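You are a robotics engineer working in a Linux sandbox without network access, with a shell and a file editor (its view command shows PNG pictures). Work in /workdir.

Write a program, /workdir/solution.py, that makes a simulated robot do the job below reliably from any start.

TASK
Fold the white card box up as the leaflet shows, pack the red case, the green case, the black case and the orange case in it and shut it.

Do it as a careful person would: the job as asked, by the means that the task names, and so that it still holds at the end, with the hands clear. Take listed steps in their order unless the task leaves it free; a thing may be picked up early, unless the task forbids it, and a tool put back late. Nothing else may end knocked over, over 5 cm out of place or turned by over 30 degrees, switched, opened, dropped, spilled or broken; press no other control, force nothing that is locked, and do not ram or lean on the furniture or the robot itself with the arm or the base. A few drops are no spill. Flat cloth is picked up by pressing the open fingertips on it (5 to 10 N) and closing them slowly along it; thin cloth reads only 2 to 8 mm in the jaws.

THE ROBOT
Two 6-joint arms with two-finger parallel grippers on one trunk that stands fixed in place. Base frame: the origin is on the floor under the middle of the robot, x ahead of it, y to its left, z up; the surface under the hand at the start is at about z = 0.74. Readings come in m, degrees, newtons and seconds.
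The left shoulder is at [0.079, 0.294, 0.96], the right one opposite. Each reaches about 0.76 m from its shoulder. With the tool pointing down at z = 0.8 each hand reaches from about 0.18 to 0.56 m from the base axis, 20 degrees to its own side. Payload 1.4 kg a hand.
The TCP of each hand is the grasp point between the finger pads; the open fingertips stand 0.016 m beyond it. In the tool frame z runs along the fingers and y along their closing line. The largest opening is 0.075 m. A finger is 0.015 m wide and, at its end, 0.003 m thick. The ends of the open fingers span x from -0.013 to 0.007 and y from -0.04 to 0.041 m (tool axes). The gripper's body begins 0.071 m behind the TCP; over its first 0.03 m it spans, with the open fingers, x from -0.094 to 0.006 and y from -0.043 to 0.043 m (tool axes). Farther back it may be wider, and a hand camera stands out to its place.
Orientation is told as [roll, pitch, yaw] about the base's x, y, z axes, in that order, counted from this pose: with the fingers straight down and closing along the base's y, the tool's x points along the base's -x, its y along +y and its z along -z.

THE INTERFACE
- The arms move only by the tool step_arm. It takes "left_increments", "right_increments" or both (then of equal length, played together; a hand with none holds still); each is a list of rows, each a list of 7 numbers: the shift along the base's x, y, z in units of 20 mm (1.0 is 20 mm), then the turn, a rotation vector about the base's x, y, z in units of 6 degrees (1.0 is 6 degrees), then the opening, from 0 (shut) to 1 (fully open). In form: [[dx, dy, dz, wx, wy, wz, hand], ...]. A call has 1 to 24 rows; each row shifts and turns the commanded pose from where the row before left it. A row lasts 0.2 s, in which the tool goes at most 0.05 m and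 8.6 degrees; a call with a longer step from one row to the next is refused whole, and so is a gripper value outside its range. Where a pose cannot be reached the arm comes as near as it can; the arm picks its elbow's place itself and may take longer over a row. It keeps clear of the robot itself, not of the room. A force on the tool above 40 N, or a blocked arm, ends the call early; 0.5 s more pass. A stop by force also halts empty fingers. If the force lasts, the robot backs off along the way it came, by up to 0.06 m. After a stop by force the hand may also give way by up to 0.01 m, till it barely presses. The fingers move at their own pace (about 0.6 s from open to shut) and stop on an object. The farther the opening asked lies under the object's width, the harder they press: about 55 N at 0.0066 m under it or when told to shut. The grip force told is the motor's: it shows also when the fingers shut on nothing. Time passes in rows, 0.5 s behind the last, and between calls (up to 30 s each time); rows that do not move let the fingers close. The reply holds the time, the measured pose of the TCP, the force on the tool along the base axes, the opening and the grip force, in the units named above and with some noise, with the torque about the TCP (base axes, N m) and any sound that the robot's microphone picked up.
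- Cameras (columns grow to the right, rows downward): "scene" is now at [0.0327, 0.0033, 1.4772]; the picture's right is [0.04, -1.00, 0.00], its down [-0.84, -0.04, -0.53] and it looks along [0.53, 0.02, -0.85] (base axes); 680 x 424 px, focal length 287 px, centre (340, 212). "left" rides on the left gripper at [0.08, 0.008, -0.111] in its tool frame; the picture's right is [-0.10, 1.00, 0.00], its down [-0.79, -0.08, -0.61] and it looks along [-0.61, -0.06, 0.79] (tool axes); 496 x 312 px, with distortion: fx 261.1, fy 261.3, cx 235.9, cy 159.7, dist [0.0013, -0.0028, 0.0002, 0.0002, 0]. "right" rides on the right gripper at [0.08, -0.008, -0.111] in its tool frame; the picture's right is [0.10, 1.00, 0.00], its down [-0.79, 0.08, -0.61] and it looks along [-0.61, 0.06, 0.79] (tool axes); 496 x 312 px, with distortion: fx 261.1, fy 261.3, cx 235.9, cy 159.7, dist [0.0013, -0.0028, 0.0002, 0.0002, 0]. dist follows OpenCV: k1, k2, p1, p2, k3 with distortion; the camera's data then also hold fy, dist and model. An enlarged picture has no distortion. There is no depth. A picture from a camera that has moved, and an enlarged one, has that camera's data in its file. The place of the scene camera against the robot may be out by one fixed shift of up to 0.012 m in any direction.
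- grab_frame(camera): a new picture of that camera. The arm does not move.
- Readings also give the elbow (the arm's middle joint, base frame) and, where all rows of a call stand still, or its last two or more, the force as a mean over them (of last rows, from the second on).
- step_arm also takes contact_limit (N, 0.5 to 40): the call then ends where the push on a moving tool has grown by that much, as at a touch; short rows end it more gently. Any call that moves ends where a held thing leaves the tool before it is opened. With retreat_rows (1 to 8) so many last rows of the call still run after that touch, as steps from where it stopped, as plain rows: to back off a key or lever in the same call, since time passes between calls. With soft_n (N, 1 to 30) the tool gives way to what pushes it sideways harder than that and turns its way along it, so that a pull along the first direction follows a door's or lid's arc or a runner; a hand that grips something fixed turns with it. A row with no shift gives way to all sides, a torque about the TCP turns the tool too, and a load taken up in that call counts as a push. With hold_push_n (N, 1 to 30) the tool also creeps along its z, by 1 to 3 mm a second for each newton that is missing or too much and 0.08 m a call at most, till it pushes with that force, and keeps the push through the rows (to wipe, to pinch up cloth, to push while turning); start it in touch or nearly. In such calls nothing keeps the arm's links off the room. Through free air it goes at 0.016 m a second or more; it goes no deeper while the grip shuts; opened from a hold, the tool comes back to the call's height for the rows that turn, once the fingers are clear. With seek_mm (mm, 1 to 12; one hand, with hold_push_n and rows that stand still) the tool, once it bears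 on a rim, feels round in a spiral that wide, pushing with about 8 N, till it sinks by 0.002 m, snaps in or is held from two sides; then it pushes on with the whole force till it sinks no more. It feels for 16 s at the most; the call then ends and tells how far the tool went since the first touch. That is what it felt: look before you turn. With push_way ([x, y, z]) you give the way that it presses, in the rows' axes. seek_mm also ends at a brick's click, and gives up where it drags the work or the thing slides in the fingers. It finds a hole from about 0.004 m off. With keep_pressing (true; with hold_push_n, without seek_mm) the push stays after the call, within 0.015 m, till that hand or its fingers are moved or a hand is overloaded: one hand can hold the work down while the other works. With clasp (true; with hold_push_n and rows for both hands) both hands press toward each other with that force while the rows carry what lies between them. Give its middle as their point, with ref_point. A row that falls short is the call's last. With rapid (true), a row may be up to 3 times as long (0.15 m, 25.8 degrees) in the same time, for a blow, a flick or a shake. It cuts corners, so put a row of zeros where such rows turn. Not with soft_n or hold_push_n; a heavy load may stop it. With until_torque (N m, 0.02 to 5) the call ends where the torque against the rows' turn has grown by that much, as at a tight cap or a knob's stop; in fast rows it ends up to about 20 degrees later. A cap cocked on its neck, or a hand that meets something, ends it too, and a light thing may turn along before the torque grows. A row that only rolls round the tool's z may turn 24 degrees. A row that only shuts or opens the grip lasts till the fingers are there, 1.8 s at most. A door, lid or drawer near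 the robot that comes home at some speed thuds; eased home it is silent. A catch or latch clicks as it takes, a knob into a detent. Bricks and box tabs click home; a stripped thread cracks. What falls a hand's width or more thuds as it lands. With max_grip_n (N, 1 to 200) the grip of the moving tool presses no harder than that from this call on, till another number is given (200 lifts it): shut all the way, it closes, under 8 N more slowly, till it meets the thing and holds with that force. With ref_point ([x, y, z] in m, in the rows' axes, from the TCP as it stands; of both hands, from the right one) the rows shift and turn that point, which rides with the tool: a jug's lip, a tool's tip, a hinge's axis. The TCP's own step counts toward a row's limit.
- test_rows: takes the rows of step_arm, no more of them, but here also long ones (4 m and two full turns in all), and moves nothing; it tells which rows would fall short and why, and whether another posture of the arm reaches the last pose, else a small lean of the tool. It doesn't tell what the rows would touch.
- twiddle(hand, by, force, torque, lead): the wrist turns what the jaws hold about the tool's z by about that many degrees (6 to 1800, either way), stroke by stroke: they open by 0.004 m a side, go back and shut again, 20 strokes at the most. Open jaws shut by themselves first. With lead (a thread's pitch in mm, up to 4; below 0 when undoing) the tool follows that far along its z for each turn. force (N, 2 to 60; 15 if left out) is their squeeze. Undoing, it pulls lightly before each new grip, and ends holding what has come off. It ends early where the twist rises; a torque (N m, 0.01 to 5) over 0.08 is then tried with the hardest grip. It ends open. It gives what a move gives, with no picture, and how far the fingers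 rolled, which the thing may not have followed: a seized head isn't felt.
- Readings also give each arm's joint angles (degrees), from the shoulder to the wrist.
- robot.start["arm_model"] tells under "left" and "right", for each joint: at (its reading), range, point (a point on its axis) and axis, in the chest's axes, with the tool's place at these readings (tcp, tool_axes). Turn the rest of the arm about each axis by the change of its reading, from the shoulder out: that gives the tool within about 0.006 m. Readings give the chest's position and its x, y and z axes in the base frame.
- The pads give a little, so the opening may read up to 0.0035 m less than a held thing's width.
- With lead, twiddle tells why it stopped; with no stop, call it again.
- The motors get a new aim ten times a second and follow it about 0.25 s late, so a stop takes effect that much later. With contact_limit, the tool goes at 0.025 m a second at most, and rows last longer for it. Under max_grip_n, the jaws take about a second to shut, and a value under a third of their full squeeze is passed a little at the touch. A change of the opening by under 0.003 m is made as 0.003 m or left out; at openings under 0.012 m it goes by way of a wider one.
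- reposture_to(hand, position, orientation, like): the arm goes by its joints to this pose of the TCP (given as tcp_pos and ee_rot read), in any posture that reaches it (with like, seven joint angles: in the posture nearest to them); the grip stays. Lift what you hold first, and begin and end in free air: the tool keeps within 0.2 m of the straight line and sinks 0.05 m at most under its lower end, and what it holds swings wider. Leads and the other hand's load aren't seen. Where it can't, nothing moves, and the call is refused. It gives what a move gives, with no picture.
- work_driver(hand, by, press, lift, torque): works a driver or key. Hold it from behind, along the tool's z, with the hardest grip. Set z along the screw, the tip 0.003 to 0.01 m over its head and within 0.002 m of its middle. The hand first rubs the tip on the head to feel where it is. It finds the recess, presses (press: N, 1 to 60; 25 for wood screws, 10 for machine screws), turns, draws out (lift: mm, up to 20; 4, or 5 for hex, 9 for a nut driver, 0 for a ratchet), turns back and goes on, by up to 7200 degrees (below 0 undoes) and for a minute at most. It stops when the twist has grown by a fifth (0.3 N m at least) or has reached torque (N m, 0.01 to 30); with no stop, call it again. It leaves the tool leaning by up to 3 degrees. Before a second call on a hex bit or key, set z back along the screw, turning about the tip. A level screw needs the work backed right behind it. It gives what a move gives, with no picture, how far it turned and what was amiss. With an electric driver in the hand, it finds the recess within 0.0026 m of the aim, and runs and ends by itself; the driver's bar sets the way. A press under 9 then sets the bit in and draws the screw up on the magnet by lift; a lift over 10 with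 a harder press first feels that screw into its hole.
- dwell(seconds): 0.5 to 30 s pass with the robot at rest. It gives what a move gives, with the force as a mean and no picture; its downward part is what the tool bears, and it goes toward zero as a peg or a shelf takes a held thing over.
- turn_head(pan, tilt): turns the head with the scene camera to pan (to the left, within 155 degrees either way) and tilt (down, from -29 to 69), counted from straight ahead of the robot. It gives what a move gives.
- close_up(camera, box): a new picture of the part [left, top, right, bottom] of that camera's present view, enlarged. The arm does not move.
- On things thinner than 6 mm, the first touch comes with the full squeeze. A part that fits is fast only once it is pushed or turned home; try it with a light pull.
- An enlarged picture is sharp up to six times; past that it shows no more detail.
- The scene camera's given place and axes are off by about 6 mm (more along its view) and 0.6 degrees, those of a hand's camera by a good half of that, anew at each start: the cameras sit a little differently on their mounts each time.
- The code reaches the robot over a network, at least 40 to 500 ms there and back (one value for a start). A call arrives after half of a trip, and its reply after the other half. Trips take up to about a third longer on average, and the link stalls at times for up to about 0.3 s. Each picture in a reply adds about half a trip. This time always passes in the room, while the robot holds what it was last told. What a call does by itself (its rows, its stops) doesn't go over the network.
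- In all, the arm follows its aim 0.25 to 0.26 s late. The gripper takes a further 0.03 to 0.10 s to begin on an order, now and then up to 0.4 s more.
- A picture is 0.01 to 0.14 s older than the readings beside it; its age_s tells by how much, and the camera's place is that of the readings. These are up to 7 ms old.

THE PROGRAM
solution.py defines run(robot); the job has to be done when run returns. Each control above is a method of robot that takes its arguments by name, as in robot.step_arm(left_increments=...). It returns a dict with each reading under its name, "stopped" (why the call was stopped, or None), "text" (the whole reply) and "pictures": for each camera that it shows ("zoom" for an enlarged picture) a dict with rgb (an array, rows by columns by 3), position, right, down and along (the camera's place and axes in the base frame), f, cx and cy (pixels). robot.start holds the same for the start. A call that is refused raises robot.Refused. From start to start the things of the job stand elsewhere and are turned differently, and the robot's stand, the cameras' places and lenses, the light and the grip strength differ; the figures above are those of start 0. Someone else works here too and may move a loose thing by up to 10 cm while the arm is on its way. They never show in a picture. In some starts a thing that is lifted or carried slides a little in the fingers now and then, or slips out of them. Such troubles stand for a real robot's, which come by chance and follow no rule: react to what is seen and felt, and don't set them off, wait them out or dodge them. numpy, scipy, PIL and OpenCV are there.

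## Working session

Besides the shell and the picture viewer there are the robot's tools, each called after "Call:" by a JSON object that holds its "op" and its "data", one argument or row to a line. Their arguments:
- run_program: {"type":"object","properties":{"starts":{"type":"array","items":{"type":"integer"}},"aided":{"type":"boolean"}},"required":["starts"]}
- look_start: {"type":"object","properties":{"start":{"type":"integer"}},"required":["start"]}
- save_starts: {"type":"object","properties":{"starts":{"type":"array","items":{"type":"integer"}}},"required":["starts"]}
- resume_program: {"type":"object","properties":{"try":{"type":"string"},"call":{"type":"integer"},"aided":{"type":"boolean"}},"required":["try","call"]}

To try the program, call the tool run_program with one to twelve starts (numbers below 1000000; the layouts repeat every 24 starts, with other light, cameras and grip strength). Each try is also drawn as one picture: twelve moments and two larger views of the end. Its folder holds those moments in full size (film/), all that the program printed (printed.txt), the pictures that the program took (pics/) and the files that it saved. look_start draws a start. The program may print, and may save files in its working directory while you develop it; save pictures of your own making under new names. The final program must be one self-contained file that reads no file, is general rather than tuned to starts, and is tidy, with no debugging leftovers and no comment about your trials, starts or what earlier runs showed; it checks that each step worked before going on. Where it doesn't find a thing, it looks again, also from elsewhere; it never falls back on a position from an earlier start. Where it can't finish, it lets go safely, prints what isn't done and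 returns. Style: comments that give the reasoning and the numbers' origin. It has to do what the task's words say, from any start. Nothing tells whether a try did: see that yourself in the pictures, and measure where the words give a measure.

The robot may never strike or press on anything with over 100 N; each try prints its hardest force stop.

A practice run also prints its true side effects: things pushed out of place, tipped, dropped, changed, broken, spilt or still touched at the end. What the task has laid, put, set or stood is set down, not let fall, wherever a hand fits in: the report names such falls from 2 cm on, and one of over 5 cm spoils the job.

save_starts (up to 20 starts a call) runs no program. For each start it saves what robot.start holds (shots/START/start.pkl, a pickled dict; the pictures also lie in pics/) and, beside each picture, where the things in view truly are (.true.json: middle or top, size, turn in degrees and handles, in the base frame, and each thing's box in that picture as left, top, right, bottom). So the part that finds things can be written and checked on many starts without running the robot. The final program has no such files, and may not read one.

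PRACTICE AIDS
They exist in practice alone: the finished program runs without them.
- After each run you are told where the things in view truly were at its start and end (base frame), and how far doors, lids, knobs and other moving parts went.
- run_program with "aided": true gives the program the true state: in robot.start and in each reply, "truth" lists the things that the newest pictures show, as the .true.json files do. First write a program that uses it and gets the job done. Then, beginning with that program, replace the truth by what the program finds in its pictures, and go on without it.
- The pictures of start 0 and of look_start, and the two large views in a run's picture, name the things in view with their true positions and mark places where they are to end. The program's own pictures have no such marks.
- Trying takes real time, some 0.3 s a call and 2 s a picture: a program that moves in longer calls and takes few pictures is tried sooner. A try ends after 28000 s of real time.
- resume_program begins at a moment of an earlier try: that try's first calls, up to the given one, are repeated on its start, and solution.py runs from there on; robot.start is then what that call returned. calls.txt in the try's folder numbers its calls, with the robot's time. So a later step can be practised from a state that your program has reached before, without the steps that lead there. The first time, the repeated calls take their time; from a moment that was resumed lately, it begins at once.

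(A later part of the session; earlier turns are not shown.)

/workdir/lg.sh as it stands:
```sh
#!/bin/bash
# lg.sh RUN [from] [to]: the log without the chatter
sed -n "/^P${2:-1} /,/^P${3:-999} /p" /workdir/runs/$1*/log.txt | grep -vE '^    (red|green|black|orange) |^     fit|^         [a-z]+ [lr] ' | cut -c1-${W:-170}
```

```bash
cd /workdir && wc -l src/*.py && cat src/g_plan.py
```

```text
   127 src/a_kin.py
   265 src/b_move.py
   178 src/c_see.py
    71 src/d_model.py
   254 src/e_sight.py
   120 src/f_eyes.py
   245 src/g_plan.py
   164 src/h_fold.py
    64 src/i_ears.py
   147 src/k_wall.py
   153 src/l_lid.py
   216 src/m_carry.py
   259 src/n_job.py
     3 src/x0.py
     7 src/x1.py
    22 src/x2.py
    92 src/z_dev.py
  2387 total


# ---------------------------------------------------------------- keeping clear

PARK = {h: Way((0.27, 0.40 * SIDE[h], 0.93), DOWN) for h in HANDS}   # out of the head camera's way
NOTHING = np.zeros((0, 3))
# Balls along the upper arm, forearm and wrist: shares of the six joints' points, then the radius.
LINK_BALLS = np.array([[0, .4, .6, 0, 0, 0, .04], [0, 0, 1, 0, 0, 0, .05], [0, 0, .8, .2, 0, 0, .04],
                       [0, 0, .6, .4, 0, 0, .04], [0, 0, .4, .6, 0, 0, .045], [0, 0, .2, .8, 0, 0, .055],
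                       [0, 0, 0, 1, 0, 0, .055], [0, 0, 0, .5, .5, 0, .055], [0, 0, 0, 0, 1, 0, .055]])
# One hand's tool and its key waypoints, the other hand's hold, and the flight that takes both there.
Plan = namedtuple("Plan", "tool work hold paths")


def other(hand):
    return HANDS[hand == "left"]


def apart(a, b):
    """The least distance between two sets of balls."""
    return (np.linalg.norm(a[0][:, :, None] - b[0][:, None], axis=3) - a[1][:, None] - b[1]).min()


def finger_room(way, points):
    """About how far the nearest of these points is from the hand, by the gripper's given sizes."""
    if len(points) == 0:
        return 1.0
    x, y, z = ((points - way.p) @ way.R).T
    y, back = abs(y) - way.gap / 2, -z
    thickness = np.interp(back, [0, 0.028, 0.08], [0.002, 0.007, 0.025])
    finger = np.max([z, x - 0.007, (-0.005 - back - x) * 0.7, -0.09 - x, y - thickness, -y], axis=0)
    body = np.max([0.085 - back, x - 0.01, -0.096 - x, y - 0.04], axis=0)
    camera = np.linalg.norm(np.c_[x - 0.08, y + way.gap / 2, z + 0.127], axis=1) - 0.026
    return min(finger.min(), body.min(), camera.min())


def tool_at(point, R, gap=0.0, finger=0, push=(0, 0, 0)):
    """The waypoint that puts the lowest corner of a fingertip (0: of both, shut) at a point."""
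    corner = np.array([-0.006 * np.clip(R[2, 0] / 0.1, -1, 1), finger * gap / 2, 0])
    return Way(point - R @ corner, R, gap, push)


def best_of(options):
    """The rest of the option whose first entry, a score, is highest and above zero."""
    score, *choice = max(options, key=lambda option: option[0], default=(0,))
    if score <= 0:
        raise Trouble("there is no room for the hands")
    return choice


class Hands(Eyes):
    """Moves from place to place, and the hold on the box."""

    def __init__(self, robot):
        super().__init__(robot)
        self.box, self.angles, self.cases, self.around = None, dict.fromkeys(PANELS, 0.0), {}, None
        self.wary = 0.0     # margin added for a place that the box has yet to be brought to

    def balls(self, hand, *ways):
        """Centres and radii of balls round the arm at these waypoints, the fingers' ends left out.

        There are two sets of centres: the true pose, and the command, which lies beyond it under
        a push. The robot's own check for self-contact goes by the command.
        """
        arm, true, told, radii = self.arm[hand], [], [], []
        for way in ways:
            g = way.gap * 500
            on_tool = np.array([(-45, 0, -112, 50), (-45, 0, -150, 38), (80, 0, -127, 24), (35, 0, -125, 14)] + [
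                ball for s in (1, -1) for ball in
                [(-10, s * (g + 3), -25, 16), (-22, s * (g + 8), -55, 28), (-40, s * (g + 8), -95, 32)]]) / 1000
            q = arm.joints(way.p, way.R)
            for found, angles, shift in ((true, q + arm.offset, arm.shift), (told, q + bending(hand, q, way.push), 0)):
                joints, _, p, R = chain(hand, angles)
                found.append(np.vstack([p + on_tool[:, :3] @ R.T, LINK_BALLS[:, :6] @ joints]) + shift)
            radii.append(np.r_[on_tool[:, 3], LINK_BALLS[:, 6]])
        return np.array([np.vstack(true), np.vstack(told)]), np.concatenate(radii)

    def room(self, hand, ways, points=NOTHING):
        """The least margin (m) to joint limits, the robot's plate, the table, the wall and these points."""
        least = min(self.arm[hand].spare(w.p, w.R) - 2 for w in ways) * 0.002
        for way in ways:
            if least < self.wary:
                break
            centres, radii = self.balls(hand, way)
            plate = np.hypot(np.maximum(centres[..., 0] - 0.155, 0), np.maximum(centres[..., 2] - 0.895, 0)) - radii
            table = (centres[0, :, 2] - radii)[:4] - TABLE - 0.025
            wall = 0.52 - centres[0, :, 1] - radii
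            least = min(least, plate.min(), table.min(), wall.min(), finger_room(way, points) + self.wary)
        return least - self.wary

    def obstacles(self, leave=(), changes={}):
        """Points on what stands up of the box, and on the other things near it."""
        near = self.around.points[np.linalg.norm(self.around.points - self.box.origin, axis=1) < 0.42]
        return np.vstack([self.box(standing_edges({**self.angles, **changes}, leave)), near])

    def swing(self, hand, a, b):
        """Waypoints from a to b with the joints turning evenly."""
        arm = self.arm[hand]
        qa, qb = arm.joints(a.p, a.R), arm.joints(b.p, b.R)
        if qa is None or qb is None:
            return [b]
        count = int(deg(abs(qb - qa).max()) / 4) + 1
        ways = []
        for t in np.arange(1, count + 1) / count:
            p, R = arm.true(qa + t * (qb - qa))
            p[2] = max(p[2], a.p[2] + t * (b.p[2] - a.p[2]))
            ways.append(self.drawn_in(hand, Way(p, R, a.gap + t * (b.gap - a.gap))))
        return ways

    def drawn_in(self, hand, way):
        """The waypoint, brought nearer to the shoulder if the arm is too short for it."""
        inward = unit([0.06 - way.p[0], 0.3 * SIDE[hand] - way.p[1], 0])
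        ways = (way.moved(k * 0.005 * inward) for k in range(24))
        return next((w for w in ways if self.arm[hand].spare(w.p, w.R) > 1), way)

    def raised(self, hand, way):
        """The same pose, above the box and the other things."""
        height = TABLE + max(0.085, standing_edges(self.angles)[:, 2].max(initial=0) + 0.035)
        return self.drawn_in(hand, way.moved(0, 0, max(height - way.p[2], 0)))

    def routes(self, hand, start, end):
        """Ways up, across and down: direct, drawn aside, and by the parking place."""
        first, last = self.raised(hand, start), self.raised(hand, end)
        aside = [self.raised(hand, w.moved(0, 0.06 * SIDE[hand], 0)) for w in (first, last)]
        for stops in ([], aside, [PARK[hand].after(end)]):
            if all(self.arm[hand].spare(w.p, w.R) > 0 for w in stops):
                across = [w for a, b in zip([first] + stops, stops + [last]) for w in self.swing(hand, a, b)]
                yield [first] + across + [end.moved(0, 0, 0)]

    def flights(self, ends):
        """Paths that take one hand or both to their waypoints, together or in turn: the roomiest first."""
        options = {h: self.routes(h, self.arm[h].goal, ends[h]) if h in ends else [[self.arm[h].goal]] for h in HANDS}
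        options = [[(route, [self.balls(h, w) for w in route], min([self.room(h, [w]) for w in route[1:-2:2]] + [0.0]))
                    for route in routes if all(self.arm[h].joints(w.p, w.R) is not None for w in route)]
                   for h, routes in options.items()]
        found = []
        for (left, left_balls, left_room), (right, right_balls, right_room) in product(*options):
            n, m = len(left), len(right)
            orders = [(np.linspace(0, n - 1, max(n, m)).round(), np.linspace(0, m - 1, max(n, m)).round()),
                      (np.arange(n + m - 1), np.arange(n + m - 1) - n + 1), (np.arange(n + m - 1) - m + 1, np.arange(n + m - 1))]
            for i, k in orders[:3 if len(ends) == 2 else 1]:
                i, k = np.clip(i, 0, n - 1).astype(int), np.clip(k, 0, m - 1).astype(int)
                gaps = [apart(left_balls[a], right_balls[b]) for a, b in zip(i[::2], k[::2])]
                tight = np.sum(np.maximum(0.05 - np.array(gaps), 0) ** 2)
                paths = {"left": [left[a] for a in i], "right": [right[b] for b in k]}
                found.append((10 * tight - left_room - right_room + 2e-4 * len(i), {h: paths[h] for h in ends}))
        return [paths for _, paths in sorted(found, key=lambda option: option[0])]

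    def allowed(self, paths, then):
        """Ask the robot whether it would pass through these poses, each hand a little nearer to the other."""
        rows = {}
        try:
            for h, path in paths.items():
                count = min(len(path), 24 - len(then.get(h, [])))
                ways = [path[i] for i in np.linspace(0, len(path) - 1, count).round().astype(int)] + then.get(h, [])
                rows[h + "_increments"] = self.arm[h].trial_rows(ways, [0, -(0.003 + self.wary) * SIDE[h] * bool(then), 0])
            text = self.robot.test_rows(**rows)["text"]
        except (self.robot.Refused, Trouble) as refusal:
            text = f"fall short: {refusal}"
        if "fall short" in text: log('      ', text[:200].replace('\n', ' '))  #dev
        return "fall short" not in text

    def flight(self, ends, then={}, tries=8):
        """The first of the flights that the robot allows, along with the work that is to follow; or None."""
        return next((paths for paths in self.flights(ends)[:tries] if self.allowed(paths, then)), None)

    def fly(self, ends):
        paths = self.flight(ends)
        if paths is None:
            raise Trouble("there is no free way for the arms")
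        self.travel(paths)

    def reach(self, options):
        """Fly to the start of the best of these options (score, hand, waypoints) that the robot allows."""
        for score, hand, ways in sorted(options, key=lambda option: -option[0])[:12]:
            paths = self.flight({hand: ways[0]}, {hand: ways}, 2) if score > 0 else None
            if paths:
                self.travel(paths)
                return hand, ways
        raise Trouble("there is no room for the hands")

    def park(self, hands=HANDS):
        ends = {h: PARK[h].after(self.arm[h].goal) for h in hands if np.linalg.norm(self.arm[h].goal.p - PARK[h].p) > 0.02}
        if ends:
            self.fly(ends)
        if hands == HANDS:
            self.realign()

    def holds(self, hand, spots, force, points=None):
        """Poses for pressing on one of these spots of the card, each with its margin and a cost."""
        points = self.obstacles() if points is None else points
        for (rank, spot), yaw, roll, pitch in product(enumerate(spots), range(-120, 121, 30), (-35, -20, 0, 20, 35), (-25, -12, 0, 15)):
            way = tool_at(self.box(*spot, CARD), from_angles(roll, pitch, yaw), push=(0, 0, -force))
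            yield min(self.room(hand, [way], points), self.on_table(way.p)), 2e-5 * np.hypot(roll, pitch) + 0.001 * rank, way

    def presses(self, holds):
        """Either hand's holds as options (score, hand, waypoints) for a press on its own."""
        return [(min(margin, 0.01) / (1 + 100 * cost), hand, [way.moved(0, 0, 0.012), way]) for hand in HANDS for margin, cost, way in holds(hand)]

    def on_table(self, point):
        return point[0] - self.around.front - 0.012 - self.wary

    def team_up(self, tools, holds):
        """Join the best tools (score, tool, work) of each hand with the other hand's holds that keep clear of the work."""
        options = []
        for hand in HANDS:
            best = sorted((option for option in tools if option[0] > 0 and option[1].hand == hand), key=lambda option: -option[0])[:2]
            usable = [(margin, cost, way, self.balls(other(hand), way)) for margin, cost, way in holds(other(hand)) if margin > 0] if best else []
            for score, tool, work in best:
                busy, pairs = self.balls(hand, *work), []
                for margin, cost, way, there in usable:
                    gap = apart(there, busy) - self.wary
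                    if gap > 0:
                        pairs.append((score + min(margin, gap, 0.015) + 0.05 * min(gap, 0.05) - cost, tool, work, way))
                options += sorted(pairs, key=lambda option: -option[0])[:3]
        return self.confirm(options)

    def confirm(self, options):
        """The best of the options (score, tool, work, hold) that the robot itself would go through."""
        for score, tool, work, hold in sorted(options, key=lambda option: -option[0])[:8]:
            ends = {tool.hand: work[0].moved(0, 0, 0.01), other(tool.hand): hold.moved(0, 0, 0.012)}
            paths = self.flight(ends, {tool.hand: work, other(tool.hand): [hold] * len(work)}, 2)
            if paths:
                log('  plan', round(score, 4), tool.hand, {k: v for k, v in vars(tool).items() if k in ('flip', 'lean', 'pitch')})  #dev
                return Plan(tool, work, hold, paths)
        raise Trouble("there is no room for the hands")

    def check_box(self):
        """Has the box stayed where it was seen? If not, the table shows inside its outline."""
        view = self.look_at(self.box(extent(self.angles)))
        showing = Sight(view).misfit(self.box, self.angles)[0]
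        log('  check', round(showing, 2))  #dev
        if showing > 1.5:
            raise Moved("the box has been moved")

    def take_hold(self, plan):
        """Both hands to the work; one then presses the box on the table with its shut fingers."""
        hand = other(plan.tool.hand)
        self.travel(plan.paths)
        self.settle([hand])
        self.check_box()
        self.move({hand: [plan.hold.moved(0, 0, 0), plan.hold]}, step=0.005)

    def let_go(self, hand):
        self.move({hand: [Way(), self.arm[hand].goal.moved(0, 0, 0.01)]})
```

```bash
cd /workdir && cat src/n_job.py && ls -d */ | head -30 && cat ll.sh sm.sh
```

```text
# ---------------------------------------------------------------- the job

# The leaflet's steps, each with the angle at which its panel must rest before the next one works.
FOLDS = {"left side": 62, "right side": 62, "left front ear": 66, "right front ear": 66, "left back ear": 85, "right back ear": 85,
         "wall top": 25, "front wall": 80, "right wing": 87, "left wing": 87, "flap": 33}
WALL = ("front wall", "wall top", "inner wall")
# Yaw, pitch, roll and height of the left hand for views of the blank: every wrist joint gets turned.
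LOOKS = [(-30, -10, 0, .10), (0, -5, 22, .12), (20, -22, -10, .11), (-45, -25, -15, .13),
         (-85, -10, 0, .11), (-70, -5, 25, .13), (-40, 12, 0, .12)]


class Job(Carrier):
    """Look, do the first step that is still undone, and look again."""

    def __init__(self, robot):
        super().__init__(robot)
        self.tries = Counter()
        self.loose = set()      # panels that have been worked on and may stand at any angle
        self.last = None        # the step whose outcome has yet to be seen

    def views(self):
        """The head's view of the table; then, while something is missing, the hands' views from above it."""
        yield self.overview
        yield self.look("scene")
        for hand in HANDS:
            self.fly({hand: Way((0.33, 0.2 * SIDE[hand], 0.95), from_angles(0, 10, 0), GAP)})
            view = self.look(hand)
            self.park()
            yield view

    def look_at_blank(self, hand):
        """Views of the flat blank from several poses of a hand, and of its fingertips."""
        s, middle, shots, tips = SIDE[hand], self.box(0.03, 0, 0), [], []
        for yaw, pitch, roll, height in LOOKS:
            R = from_angles(s * roll, pitch, s * yaw)
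            sight = R @ self.mount[hand][1] @ unit([0, -0.2, 1])
            way = Way(middle + sight * (height + 0.12) / sight[2] - R @ self.mount[hand][0], R, GAP)
            shifts = [k * 0.02 * unit([*direction, 0]) for k in range(7) for direction in ((0.06, 0.3 * s) - way.p[:2], (1, 0))]
            way = next((w for w in map(way.moved, shifts) if self.room(hand, [w], self.obstacles()) > 0.012), None)
            paths = way and self.flight({hand: way}, tries=2)
            if paths:
                self.travel(paths)
                view = fit_camera(self.look(hand), self.box)
                if view:
                    shots.append((hand, self.arm[hand].q, view))
                    found = self.see_fingertips(hand, view, self.box) if len(tips) < 3 else None
                    tips += [] if found is None else [found]
        self.park()
        return shots, tips

    def calibrate(self):
        """The blank's known outline serves as a target for all three cameras, and so for both arms."""
        self.park()
        self.robot.turn_head(pan=0, tilt=60)
        for _ in range(3):
            self.look("scene")
            self.see_box()
            self.around = Surroundings(self.overview, self.box, self.angles, [])
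            outline = self.box(extent(self.angles))
            scene = self.look_at(outline, 10)
            (left, left_tips), (right, right_tips) = map(self.look_at_blank, HANDS)
            before, after = fit_camera(scene, self.box), fit_camera(self.look_at(outline, 10), self.box)
            if before and after and abs(after.pixel(outline) - before.pixel(outline)).max() < 2 and min(len(left), len(right)) >= 3:
                self.box = self.solve_calibration(left + right, {"left": left_tips, "right": right_tips}, scene, before, self.box)
                return
        raise Trouble("the hands get no steady view of the blank")

    def guesses(self):
        """The angles as they were, and what the last step may have made of them."""
        changes = []
        if self.last in ("wall top", "front wall"):
            changes = [dict(zip(WALL, a)) for a in ((6, 0, 0), (25, 10, 3), (45, 5, 0), (25, 45, 5), (40, 55, 25), (54, 75, 45), (62, 55, 38), (75, 70, 25))]
            changes = [{**change, **dict.fromkeys(SIDES, min(76, *(self.angles[name] for name in SIDES)))} for change in changes] + [LOCKED]
        elif self.last == "lid":
            changes = [{"back wall": wall, "lid": lid, "flap": 85 if wall + lid > 150 else min(self.angles["flap"], 60)}
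                       for wall, lid in ((0, 0), (25, 0), (46, 0), (46, 30), (50, 45), (70, 55), (85, 70), (88, 82), (88, 93))]
        elif self.last in PANELS:
            changes = [{self.last: angle} for angle in range(0, 111, 12)]
        return [self.angles] + [{**self.angles, **change} for change in changes]

    def see_box(self):
        guesses, box, views = self.guesses(), self.box, self.views()
        for attempt in range(5):
            if box is not None:
                sight = Sight(self.look_at(box(np.vstack([extent(guess) for guess in guesses])), 12))
                box, angles = sight.fit(box, guesses, sorted(self.loose))
                showing, beyond = sight.misfit(box, angles)
                keep(self, sight.view, box, angles, showing, beyond)  #dev
                if showing < 1.0 and beyond < 4 and sight.view.inside(sight.view.pixel(box(extent(angles))), 0).all():
                    self.note_box(box)
                    self.angles, self.last = angles, None
                    return
            view = next(views, None)
            if view is None:
                break
            box = search_box(view, self.angles if box is None else angles)
        raise Trouble("the box is not to be seen")

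    def case_at(self, name, point):
        """A close look at a patch of the case's colour."""
        on_card = distances(point, self.box(footprint(self.angles)))[0] < 0.02 and abs(self.box.local(point)[1]) < 0.08
        flat, standing = (Case(*point[:2], 0, CARD * on_card, way) for way in (False, True))
        view = self.look_at(flat.corners, 12)
        return fit_case(view, name, flat) or fit_case(view, name, standing)

    def see_case(self, name):
        known = self.cases.pop(name, None)
        for view in self.views():
            seen, points = known, search_case(view, name, self.around.front)
            if known and distances(known.origin, points)[0] > 0.005:
                seen = see_again(self.look_at(known.corners, 12), name, known, 0.65)
            for point in points:
                seen = seen or self.case_at(name, point)
            if seen:
                self.cases[name] = seen
                return
        raise Trouble(f"the {name} case is not to be seen")

    def survey(self):
        self.park()
        self.look("scene")
        self.see_box()
        if self.angles["front wall"] > FOLDS["front wall"]:
            self.angles.update(LOCKED)
            self.loose -= LOCKED.keys()
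        if self.tries["lid"] == 0:
            for name in SHARES:
                self.see_case(name)
        self.around = Surroundings(self.overview, self.box, self.angles, self.cases.values())

    def undone(self):
        """The steps that are left, in order. After two tries a panel may rest 8 degrees short."""
        if self.angles["back wall"] + self.angles["lid"] >= 175:
            return []
        folds = [name for name, angle in FOLDS.items() if self.angles[name] < angle - 8 * (self.tries[name] >= 2 and name not in WALL)]
        if "front wall" not in folds and not self.clicked and self.tries["tabs"] < 2:
            folds.insert(0, "tabs")
        return folds * (self.tries["lid"] == 0) + self.unpacked() + ["lid"]

    def methods(self, step):
        """How a step is planned, and how it is done."""
        if step == "wall top":
            return lambda _: self.plan_fold("front wall"), self.kink
        if step == "front wall":
            return self.plan_roll, self.roll
        if step == "lid":
            return self.plan_lid, self.close_lid
        return (self.plan_ear, self.fold_ear) if "ear" in step else (self.plan_fold, self.fold)

    def stations(self):
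        """Where the box is best worked on: lengthwise for sides and ears, then crosswise with its lid to the left."""
        lengthwise = Frame(0.41, 0, 0) if abs(self.box.yaw) < np.pi / 2 else Frame(0.43, 0, np.pi)
        return lengthwise, Frame(np.clip(self.around.front + 0.15, 0.36, 0.42), 0.02, np.pi / 2)

    def places(self, step):
        """Places for the box, the best first. Its present one wins if it is nearly as good."""
        lengthwise, crosswise = self.stations()
        if step in ("wall top", "front wall", "lid"):
            best = crosswise
        elif self.tries["wall top"] == 0 and max(self.angles[name] for name in SIDES) > 55:
            best = lengthwise
        else:
            best = self.box
        grid = [Frame(f.x + dx, f.y + dy, f.yaw + rad(spin)) for f in (lengthwise, crosswise)
                for dx, dy, spin in product(np.arange(-0.06, 0.13, 0.02), np.arange(-0.09, 0.1, 0.03), (0, 12, -12, 25, -25))]
        places = [(best.distance(place), place) for place in grid if place.distance(self.box) > 0.015]
        for _, place in sorted(places + [(best.distance(self.box) - 0.035, self.box)], key=lambda option: option[0]):
            if place is self.box or self.clearance(place) > 0.02:
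                yield place

    def plan_step(self, step):
        """The step, its plan, and how to bring the box to the place for it (None if it is there)."""
        here = self.box
        steps = [name for name in self.undone() if name in SIDES] if step in SIDES else [step]
        for place in list(self.places(step))[:200]:
            for step in steps:
                self.box, self.wary = place, 0.003 * (place is not here)
                try:
                    plan = self.methods(step)[0](step)
                    self.box, self.wary = here, 0.0
                    return step, plan, None if place is here else self.plan_carry(place)
                except Trouble:
                    continue
                finally:
                    self.box, self.wary = here, 0.0
        raise Trouble(f"there is no place where the hands get at the {step}")

    def advance(self, step):
        """One action toward a step: clear a case away, slide the box, or do the step itself."""
        if step in SHARES or step == "tabs":
            self.tries[step] += 1
            return self.seat_tabs() if step == "tabs" else self.pack(step)
        if step == "lid" and self.angles["back wall"] + self.angles["lid"] > 158:
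            self.tries[step] += 1
            self.last = step
            return self.press_lid()
        step, plan, carry = self.plan_step(step)
        low = [w.p + s * w.R[:, 1] * w.gap / 2 for w in plan.work for s in (-1, 0, 1)]
        low = np.array([p for p in low if p[2] < TABLE + 0.022]).reshape(-1, 3)
        swept = np.vstack([place(footprint(self.angles)) for place in (carry[2] if carry else [self.box])])
        for name, case in self.cases.items():
            in_the_way = distances(case.origin, low)[0] < 0.048 or distances(case.origin, swept)[0] < (0.04 if carry else 0.018)
            if in_the_way and not (self.packed(name) and self.angles["front wall"] == 90):
                later = np.vstack([place(footprint({}) * 1.2) for place in self.stations()[bool(self.tries["wall top"]):]])
                return self.set_aside(name, np.vstack([low, swept]), later)
        if carry:
            log('  carry', carry[0], carry[2][-1], len(carry[2]))  #dev
            return self.carry(*carry)
        self.tries[step] += 1
        self.last = step
        self.loose |= set(WALL if step in WALL else ("back wall", "lid") if step == "lid" else [step])
        self.methods(step)[1](plan)

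    def recover(self):
        """Stop pushing, set down what is held, open the fingers unless they are empty, and draw back."""
        for hand, arm in self.arm.items():
            if arm.goal.p[2] < TABLE + 0.17:
                holding = bool(arm.goal.gap == 0 and arm.gap > 0.014)
                here, opened = Way(*arm.pose(), arm.goal.gap), Way(gap=GAP * (arm.gap > 0.001))
                moves = [(here, {})] + [(Way([*here.p[:2], TABLE + 0.008]), {"contact_limit": 6})] * holding + [(opened, {"rest": 2})]
                for way, options in moves + [(None, {})]:
                    with suppress(Trouble):
                        self.move({hand: way or arm.goal.moved(-0.02 * arm.goal.R[:, 2] + [0, 0, 0.01])}, step=0.006, **options)

    def work(self):
        """Step by step, till all is done. A clean run takes about 25 actions."""
        troubles = 0
        for _ in range(90):
            try:
                self.survey()
                steps = self.undone()
                report(self, steps)  #dev
                if not steps:
                    return
                if self.tries[steps[0]] >= 8:
                    break
                self.advance(steps[0])
            except Trouble as trouble:
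                troubles += 1
                if troubles > 15:
                    raise
                print("Trying again:", trouble)
                self.recover()
        raise Trouble("more tries bring no progress")


def run(robot):
    job = Job(robot)
    try:
        job.calibrate()
        job.work()
        print("The box is folded, packed and shut.")
    except Trouble as trouble:
        print(f"Giving up: {trouble}. Not done: {', '.join(job.undone())}.")
        job.recover()
        with suppress(Trouble):
            job.park()
__pycache__/
dev/
hold/
old/
pics/
runs/
shots/
src/
src_ctx10/
src_ctx11/
src_ctx7/
start0/
#!/bin/bash
# ll.sh [from] [to]: the last run's log
./lg.sh ${R:-$(ls runs | tail -1)} "${1:-[0-9]*}" $2 | sed -e 's/ sh .* push/ push/' -e '/peek/s/ [lr]be=[0-9]*//g'
#!/bin/bash
# sm.sh RUN: one line of steps for each start of a batch
for d in /workdir/runs/$1_*; do echo -n "$(basename $d): "; python3 - $d <<'PY'
import sys,re
o=[];last=''
for l in open(sys.argv[1]+'/log.txt'):
    m=re.match(r"P(\d+) call (\d+) t (\d+).*\[(.*)\]",l)
    if m:
        n=m[4].strip("'"); n=''.join(w[0] for w in n.split()) if ' ' in n else n
        o.append(f"{m[1]}:{n or 'DONE t'+m[3]}")
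    elif l.startswith('  carry'): o[-1]+='(C)'
    elif l.startswith('  aside'): o[-1]+='(A)'
    elif l.startswith('!!') and 'is folded' not in l: o.append('['+l[3:].strip().replace('Trying again: ','')[:130]+']')
    elif '<<' in l: o.append('<'+l.split('heard')[-1].strip(': \n')[:20]+'>')
    elif l.startswith('STOP'): o.append('L' if 'left the' in l else 'S')
    elif 'peek' in l: last=l.split(None,2)[-1].strip()
print(' '.join(o),'|',last if 'DONE' in ''.join(o) else '')
PY
done
```

```bash
cd /workdir && cat src/b_move.py src/h_fold.py
```

```text
# ---------------------------------------------------------------- motion

STIFFNESS = np.array([80.0, 80, 80, 10, 10, 10])        # N m per radian, from pressing on a table
GIVE = rad([0, 0, 0, 0.8, 0.8, 0.8])                    # per N m: what the wrist gives unread
SOFTEST = 180                                           # N per m, across the tool
FRICTION = rad([0.25, 0.62, 0.40, 0.25, 0.35, 0.35])    # how far a moving joint trails its command


class Way:
    """A waypoint: place and axes of the fingers' end, opening (m), push on the work (N)."""

    def __init__(self, p=None, R=None, gap=None, push=(0, 0, 0)):
        self.p = None if p is None else np.array(p, float)
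        self.R, self.gap, self.push = R, gap, np.array(push, float)

    def after(self, last):
        return Way(last.p if self.p is None else self.p, last.R if self.R is None else self.R,
                   last.gap if self.gap is None else self.gap, self.push)

    def toward(self, other, t):
        return Way(self.p + t * (other.p - self.p), turn(t * turn_vector(other.R @ self.R.T)) @ self.R,
                   self.gap + t * (other.gap - self.gap), self.push + t * (other.push - self.push))

    def moved(self, *shift):
        return Way(self.p + np.ravel(shift), self.R, self.gap)


def dense(ways, step):
    """The same path with its waypoints about step (m) apart."""
    far = np.r_[0, np.cumsum([np.linalg.norm(b.p - a.p) for a, b in zip(ways, ways[1:])])]
    at = np.interp(np.linspace(0, far[-1], int(far[-1] / step) + 2), far, np.arange(len(ways)))
    return [ways[i].toward(ways[i + 1], t - i) for t, i in zip(at, np.minimum(at.astype(int), len(ways) - 2))]


def bending(hand, q, push):
    """How far the command must lie beyond the joints for this push."""
    points, axes, p, _ = chain(hand, q)
    return np.cross(axes, p - points) @ push * (1 / STIFFNESS + GIVE)


class Arm:
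    """One arm: where it truly is, and the commands that bring it to a true pose."""

    def __init__(self, hand, reply):
        self.hand = hand
        self.offset = np.zeros(6)      # true joint angles less their readings
        self.shift = np.zeros(3)       # true place of the arm's foot less the nominal one
        self.droop = np.zeros(6)       # readings less commands, apart from friction
        self.read(reply)
        self.restart(self.told)

    def read(self, reply):
        R = from_angles(*reply[self.hand + "_ee_rot"])
        self.told = (np.array(reply[self.hand + "_tcp_pos"]) + R @ TIP, R)
        self.q = inverse(self.hand, *self.told)
        if self.q is None:
            self.q = rad(np.delete(reply[self.hand + "_joint angles"], 2))
        self.gap = reply[self.hand + "_opening"]
        self.force = np.array(reply[self.hand + "_wrist_force"])  #dev

    def restart(self, command):
        """Go on from where the arm is, with this pose as the robot's present command."""
        q = inverse(self.hand, *command)
        self.command, self.q_command = command, self.q.copy() if q is None else q
        self.q_aim, self.way = self.q.copy(), np.zeros(6)
        self.goal = Way(*self.pose(), min(self.gap, GAP))

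    def without(self, rows):
        """The command as it stands if these last rows have not been carried out."""
        p, R = self.command
        tcp = p - R @ TIP
        for row in rows[::-1]:
            tcp, R = tcp - 0.02 * row[:3], turn(-rad(6) * row[3:6]) @ R
        return tcp + R @ TIP, R

    def true(self, q):
        p, R = forward(self.hand, q + self.offset)
        return p + self.shift, R

    def joints(self, p, R):
        q = inverse(self.hand, p - self.shift, R)
        return None if q is None else q - self.offset

    def spare(self, p, R):
        """Degrees left to the nearest joint limit; a nearly straight elbow counts as one."""
        q = self.joints(p, R)
        return -90.0 if q is None else deg(min((q - LOW).min(), (HIGH - q).min(), q[2] - rad(22)))

    def pose(self):
        torque = STIFFNESS * (self.q - self.q_command - self.droop + self.way * FRICTION)
        return self.true(self.q + sag(self.hand, self.q) + GIVE * torque)

    def reading_for(self, p, R):
        if self.spare(p, R) < -3:
            raise Trouble(f"the {self.hand} hand can't reach {np.round(p, 3)}")
        q = self.joints(p, R)
        return q - sag(self.hand, q + self.offset)

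    def row(self, goal):
        """The row that leads on to goal, with friction and the wanted push allowed for."""
        q = self.reading_for(goal.p, goal.R)
        self.way = np.clip(self.way + (q - self.q_aim) / rad(0.15), -1, 1)
        self.q_aim, self.goal = q, goal
        return self.row_to(q + self.way * FRICTION - self.droop + bending(self.hand, q, goal.push))

    def row_to(self, q):
        self.q_command = np.clip(q, LOW + 0.005, HIGH - 0.005)
        (p0, R0), (p, R) = self.command, forward(self.hand, self.q_command)
        self.command = (p, R)
        shift, spin = (p - R @ TIP) - (p0 - R0 @ TIP), turn_vector(R @ R0.T)
        return [*(shift / 0.02).tolist(), *(deg(spin) / 6).tolist(), float(np.clip(self.goal.gap / GAP, 0, 1))]

    def trial_rows(self, ways, shift):
        """The rows for these waypoints, with nothing changed in the arm's state."""
        twin = copy(self)
        return [twin.row(Way(w.p + shift, w.R, w.gap, w.push)) for w in ways]

    def miss(self):
        return self.pose()[0] - self.goal.p


def number_after(words, text):
    found = re.search(words + r" (\d+\.?\d*)", text)
    return float(found.group(1)) if found else 1.0


class Body:
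    """Both arms, moved together along waypoints."""

    def __init__(self, robot):
        self.robot = robot
        self.arm = {h: Arm(h, robot.start) for h in HANDS}
        self.clicked = False    # the front wall's tabs have been heard to go home
        self.adrift = set()     # hands whose command is no longer known exactly

    def send(self, rows, carrying=False, **options):
        """One row a step for each hand; gives the number of steps done, which is less after a harmless stop."""
        pieces, steps = {h: [] for h in rows}, []
        for i, step in enumerate(np.array(list(rows.values())).swapaxes(0, 1)):
            count = int(max(np.linalg.norm(step[:, :3], axis=1).max() / 2.4, np.linalg.norm(step[:, 3:6], axis=1).max() / 1.4)) + 1
            for h, row in zip(rows, step):
                pieces[h] += [[*(row[:6] / count).tolist(), float(row[6])]] * count
            steps += [i] * count
        size = int(np.ceil(len(steps) / np.ceil(len(steps) / 24)))
        for i in range(0, len(steps), size):
            reply = self.robot.step_arm(**{h + "_increments": r[i:i + size] for h, r in pieces.items()}, **options)
            for arm in self.arm.values():
                arm.read(reply)
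            self.clicked |= bool(re.search("heard.*click", reply["text"]))
            stop = reply["stopped"] or "; ".join(re.findall(".*out of reach.*", reply["text"]))
            if stop:
                last = min(i + int(number_after("row", stop)), len(steps)) - 1
                self.take_stop(stop, {h: np.array(r[last:]) for h, r in pieces.items()}, carrying)
                return steps[last] + ("out of reach" in stop)
        return steps[-1] + 1

    def take_stop(self, stop, left_over, carrying):
        """Follow the robot's command after a call that ended early, and judge whether the move may go on.

        A stop sets the command to the pose that is read; a row that falls short leaves it where it got to.
        Card that slides between the fingers ends a call as a lost load does, and does no harm. Nor does a
        command that falls a little short, since it lies well beyond the work to make the soft arm push.
        """
        log("STOP", stop[:150])  #dev
        short = number_after("short by", stop)
        self.adrift |= left_over.keys()
        for h, rows in left_over.items():
            rows[0] *= min(short / (0.02 * np.linalg.norm(rows[0, :3]) + 1e-6), 1) * (f"{h} hand" in stop)
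            self.arm[h].restart(self.arm[h].without(rows) if "out of reach" in stop else self.arm[h].told)
        if "left the tool" in stop and carrying:
            raise Trouble("what the hand held has left it")
        if "left the tool" not in stop and ("out of reach" not in stop or short > 0.012):
            raise Trouble(f"a move was cut short: {stop}")

    def realign(self):
        """Rows are relative, so after a stop the command is set anew, in free air."""
        for h in sorted(self.adrift):
            p, R = self.arm[h].command
            with suppress(self.robot.Refused):
                self.arm[h].read(self.robot.reposture_to(
                    hand=h, position=(p - R @ TIP).tolist(), orientation=Rotation.from_matrix(R @ DOWN).as_euler("xyz", True).tolist(),
                    like=np.insert(deg(self.arm[h].q), 2, 0).tolist()))
                self.adrift.remove(h)
                log('   realigned', h, (self.arm[h].miss() * 1000).round(), deg(self.arm[h].droop))  #dev

    def move(self, paths, step=0.015, spin=5.0, rest=0, **options):
        """Straight lines through each hand's waypoints, step (m) and spin (degrees) a row at most."""
        paths = {h: [p] if isinstance(p, Way) else p for h, p in paths.items()}
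        last = {h: self.arm[h].goal for h in paths}
        goals = {h: [] for h in paths}
        for i in range(max(map(len, paths.values()))):
            ends = {h: p[i].after(last[h]) if i < len(p) else last[h] for h, p in paths.items()}
            count = max(max(np.linalg.norm(e.p - last[h].p) / step,
                            deg(np.linalg.norm(turn_vector(e.R @ last[h].R.T))) / spin,
                            np.linalg.norm(e.push - last[h].push) / 3,
                            abs(e.gap - last[h].gap) / 0.025, 1) for h, e in ends.items())
            count = int(np.ceil(count - 1e-6))
            for h, e in ends.items():
                goals[h] += [last[h].toward(e, (k + 1) / count) for k in range(count)]
            last = ends
        for h in paths:
            for g in goals[h]:
                self.arm[h].reading_for(g.p, g.R)
        goals = {h: g + g[-1:] * rest for h, g in goals.items()}
        for _ in range(12):
            done = self.send({h: [self.arm[h].row(g) for g in goals[h]] for h in paths}, **options)
            goals = {h: g[done:] for h, g in goals.items()}
            if not any(goals.values()):
                for h, end in last.items():
                    self.arm[h].goal = end
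                return
        raise Trouble("a move was cut short again and again")

    def travel(self, paths, **options):
        """A brisk move through free air; the miss at its end tells how the arm droops."""
        self.move(paths, step=0.03, spin=6.0, **options)
        for h in paths:
            arm = self.arm[h]
            arm.droop += 0.35 * np.clip(arm.q - arm.q_aim, -0.03, 0.03)

    def follow(self, hand, ways, most=2.2, backing=None):
        """Creep along close waypoints against a load that is known only roughly.

        Each step aims just beyond where the finger has got to, and its lag or lead corrects the
        push, so the soft arm never winds up far enough to shoot ahead.
        """
        arm, places = self.arm[hand], np.array([w.p for w in ways])
        ahead = [unit(d) for d in np.gradient(places, axis=0)]
        expected = [max(w.push @ d, 1.0) for w, d in zip(ways, ahead)]
        here, more = 0, 0.0
        self.move({hand: ways[0]}, step=0.004)
        for _ in range(2 * len(ways) + 10):
            way, direction, size = ways[here + 1], ahead[here + 1], expected[here + 1]
            extra = np.r_[direction[:2], min(direction[2], 0.55 * np.hypot(*direction[:2]))]   # friction lifts no more than that
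            goals = {hand: Way(way.p, way.R, way.gap, way.push + more * (extra / (extra @ direction) if more > 0 else direction))}
            if backing:
                goals.update(backing(goals[hand]))
            self.move(goals)
            self.trace(hand, 2)  #dev
            more = max(more - SOFTEST * arm.miss() @ direction, -size)
            distance = np.linalg.norm(places - arm.pose()[0], axis=1)
            here = distance.argmin()
            if here == len(ways) - 1:
                return True
            if distance[here] > 0.014 or more + size > most * max(expected):
                break
        return False

    def settle(self, hands, within=0.0015, tries=3):
        """Take up what is left of the miss, in free air."""
        for _ in range(tries):
            rows = {}
            for h in hands:
                arm = self.arm[h]
                if np.linalg.norm(arm.miss()) > within:
                    error = arm.q_aim - arm.q
                    way = np.where(abs(error) > rad(0.2), np.sign(error), arm.way)
                    q = arm.q_command + np.where(way * arm.way < 0, (way - arm.way) * FRICTION * 0.8, 0)
                    arm.way = way
                    rows[h] = [arm.row_to(q + np.where(abs(error) > rad(0.12), 0.8 * error, 0))]
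            if not rows:
                return
            self.send(rows)


# ---------------------------------------------------------------- folding a panel up from the table
# A crease springs back to about 0.6 x (its farthest bend - 12 degrees), so sides and wings are
# bent as far as they go. The flap is bent to 90 only: it has to point down into the box later.

def fold_recipe(name):
    """Spots for the holding hand (box frame), its force, and the angle to bend to."""
    away = -np.sign(PANELS[name][1][1])
    if "side" in name:
        return [(0, 0.035 * away), (0, 0.01 * away)], 22, 133
    if "wing" in name:
        return [(0.135, 0.03 * away), (0.135, 0), (0.17, 0.03 * away)], 22, 176
    if name == "flap":
        return [(0.13, 0), (0.13, 0.04), (0.13, -0.04)], 22, 90
    return [(0.02, 0), (0.02, 0.02), (0.02, -0.02), (0.03, 0)], 16, 78


class Crease:
    """Waypoints for one finger's inner face at a crease, in the upright plane across it.

    flip picks the finger, and lean tilts the hand along the crease. r is the distance outward
    from the crease and z the height above the table.
    """

    def __init__(self, box, name, hand, flip, lean, along=0.0):
        _, middle, out, outline = PANELS[name]
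        self.name, self.hand, self.flip, self.lean, self.along = name, hand, flip, lean, along
        self.site = Frame(*box(middle)[:2], box.yaw + np.arctan2(out[1], out[0]))
        self.length = max(((PANELS[n][3] - middle) @ out).max() for n in family(name))
        # Force at the edge that makes the crease yield: it takes 1.2 N m for each metre of its length.
        self.lift = 1.2 * np.ptp(outline @ np.cross([0, 0, 1], out)) / self.length
        self.press = min(2 + 2.7 * self.lift, 15)
        self.table, self.shift, self.rest = 0.0, 0.0, 0.0   # what touching has told of z and r; the angle at rest

    def at(self, r, z, push=(0, 0), tilt=9, gap=0.045):
        R = self.site.R @ rot_y(rad(tilt)) @ rot_x(rad(-self.flip * self.lean)) @ from_angles(0, 0, -90 * self.flip)
        return tool_at(self.site(r + self.shift, self.along, z + self.table), R, gap, self.flip, self.site.R @ [push[0], 0, push[1]])

    def finger(self, arm):
        """r and z of the working fingertip."""
        p, R = arm.pose()
        r, _, z = self.site.local(2 * p - tool_at(p, R, arm.goal.gap, self.flip).p)
        return r - self.shift, z - self.table

    def strain(self, angle):
        """The share of its full resistance that the crease gives at an angle."""
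        return np.clip((angle - self.rest) / (0.7 * self.rest + 14), 0, 1)

    def edge(self, angle, depth, press):
        """The fingertip depth below the panel's edge, pressing toward the crease and lifting by friction."""
        c, s = np.cos(rad(angle)), np.sin(rad(angle))
        lift = self.lift * (self.strain(angle) if self.rest else min(1, 0.5 + angle / 20)) * (1 - angle / 500)
        return self.at(self.length * c + CARD / 2 * s - 0.1 * depth, self.length * s - depth, (-press * c - lift * s, -press * s + lift * c))

    def down(self, angle, effort=1.0):
        """The fingertip on the panel's outer face, pushing about square to it.

        The push leans toward the crease while the panel is upright, so that the finger gets a
        deeper hold, and away from it later, so that the finger doesn't slide off backward.
        """
        c, s = np.cos(rad(angle)), np.sin(rad(angle))
        force, reach = effort * self.lift / 0.66, 0.66 * self.length
        inward = np.interp(angle, [90, 120, 160], [0.25, 0, -0.25])
        return self.at(reach * c + CARD / 2 * s, reach * s + CARD / 2 * (1 - c), force * np.array([-s - inward * c, c - inward * s]))

    def work(self, top):
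        """The key poses of the fold."""
        ways = [self.at(self.length + 0.012, 0), self.edge(25, 0, self.press), self.edge(min(top, 90), 0.012, 0)]
        if self.name == "front wall":
            return ways + [self.at(0.046, 0.01, tilt=-17), self.at(0.013, 0.047, tilt=0), self.at(0.006, 0.025, tilt=0)]
        return ways + [self.down(min(top, 150))]


class Folder(Hands):
    """One hand holds the card down, and a finger of the other folds a panel."""

    def plan_fold(self, name):
        spots, force, top = fold_recipe(name)
        points, tools = self.obstacles(family(name)), []
        for hand, flip, lean in product(HANDS, (1, -1), (0, 12, 24, -12, -24)):
            crease = Crease(self.box, name, hand, flip, lean)
            work = crease.work(top)
            margin = min(self.room(hand, work, points), 0.012, self.on_table(crease.site(crease.length + 0.012, 0, 0)))
            tools.append((margin * (1 - abs(lean) / 120), crease, work))
        return self.team_up(tools, lambda hand: self.holds(hand, spots, force))

    def fold(self, plan):
        crease = plan.tool
        self.take_hold(plan)
        self.bend(crease, self.loosen(crease), fold_recipe(crease.name)[2])
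        self.let_go(other(crease.hand))

    def reach_edge(self, crease, angle, depth):
        """Bring the fingertip to the edge of a panel that stands at this angle; a flat one along the table."""
        hand = crease.hand
        r, z = crease.length * np.cos(rad(angle)), crease.length * np.sin(rad(angle)) - depth
        down = 0 if angle else -4
        self.move({hand: [crease.at(r + 0.012, z), crease.at(r + 0.010, z, (0, down))]}, step=0.005)
        if down:
            crease.table += crease.finger(self.arm[hand])[1]
        self.move({hand: crease.at(r, z, (-1 + 0.5 * down, down))}, step=0.004)

    def pry(self, crease, top):
        """Lift a flat panel's edge by friction to top degrees, and ease it down again; gives the angle reached."""
        hand, length, angle, aim, more = crease.hand, crease.length, 0.0, 0.0, 0.0
        self.reach_edge(crease, 0, 0)
        self.move({hand: crease.at(length, 0, (-crease.press, -4))})
        for _ in range(15):
            aim = np.clip(angle + 5, aim, top + 2)
            way = crease.edge(aim, 0, crease.press)
            way.push[2] += more
            self.move({hand: way})
            self.trace(crease)  #dev
            r, z = crease.finger(self.arm[hand])
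            if r < length - 0.025:
                raise Trouble(f"the finger slipped off the {crease.name}")
            angle = deg(np.arcsin(min(z / length, 1)))
            if angle > top:
                break
            more -= SOFTEST * self.arm[hand].miss()[2]
        self.move({hand: [crease.edge(3, 0, 0.7 * crease.press), crease.at(length + 0.010, 0.003)]}, step=0.004)
        self.peek(crease.name)  #dev
        return angle

    def loosen(self, crease):
        """Pry a flat panel far enough that a gap of 5 mm or more stays under its edge; gives its angle then."""
        if crease.length * np.sin(rad(self.angles[crease.name])) > 0.012:
            return self.angles[crease.name]
        # The finger holds on an edge up to a slope of 30 degrees. The front wall's three creases
        # share that bend, so it takes a first small lift, which lets the finger in a little deeper.
        if crease.name == "front wall":
            self.pry(crease, 13)
            self.pry(crease, 27)
            return 4.5
        return max(0.6 * (self.pry(crease, 25) - 13), 7)

    def bend(self, crease, start, top):
        """Get under the raised edge, push the panel on to top degrees, and ease it back.

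        Let go at once, the panel snaps back and loses some of its set.
        """
        hand, length = crease.hand, crease.length
        depth = min(length * np.sin(rad(start)) - 0.001, 0.35 * length)
        crease.rest = start

        def lifting(angle):
            return crease.edge(angle, depth, crease.lift * np.interp(angle, [20, 60], [1.5, 0.3]))

        self.reach_edge(crease, start, depth)
        if start < 25:
            self.move({hand: lifting(start)}, step=0.004)
            crease.shift += np.clip(crease.finger(self.arm[hand])[0] - length * np.cos(rad(start + 5)), -0.006, 0.006)
        ways = [lifting(a) for a in np.arange(start, 60, 8.0)]
        ways += [crease.down(a, crease.strain(a) * np.interp(a, [85, 115], [0.85, 1]))
                 for a in np.linspace(max(start, 80), min(top, 164), 9)]
        self.crease = crease  #dev
        if self.follow(hand, dense(ways, 0.004)) and top > 164:
            self.move({hand: crease.down(top, 1.7)}, step=0.0015)
        self.trace(crease); self.peek(crease.name)  #dev
        r, z = crease.finger(self.arm[hand])
        reached = min(deg(np.arctan2(z, r)) % 360, top)
        crease.rest = 0.6 * (reached - 12)
        self.move({hand: [crease.down(a, 0.8 * crease.strain(a)) for a in np.linspace(reached - 10, max(crease.rest - 20, 10), 6)]}, step=0.003)
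```

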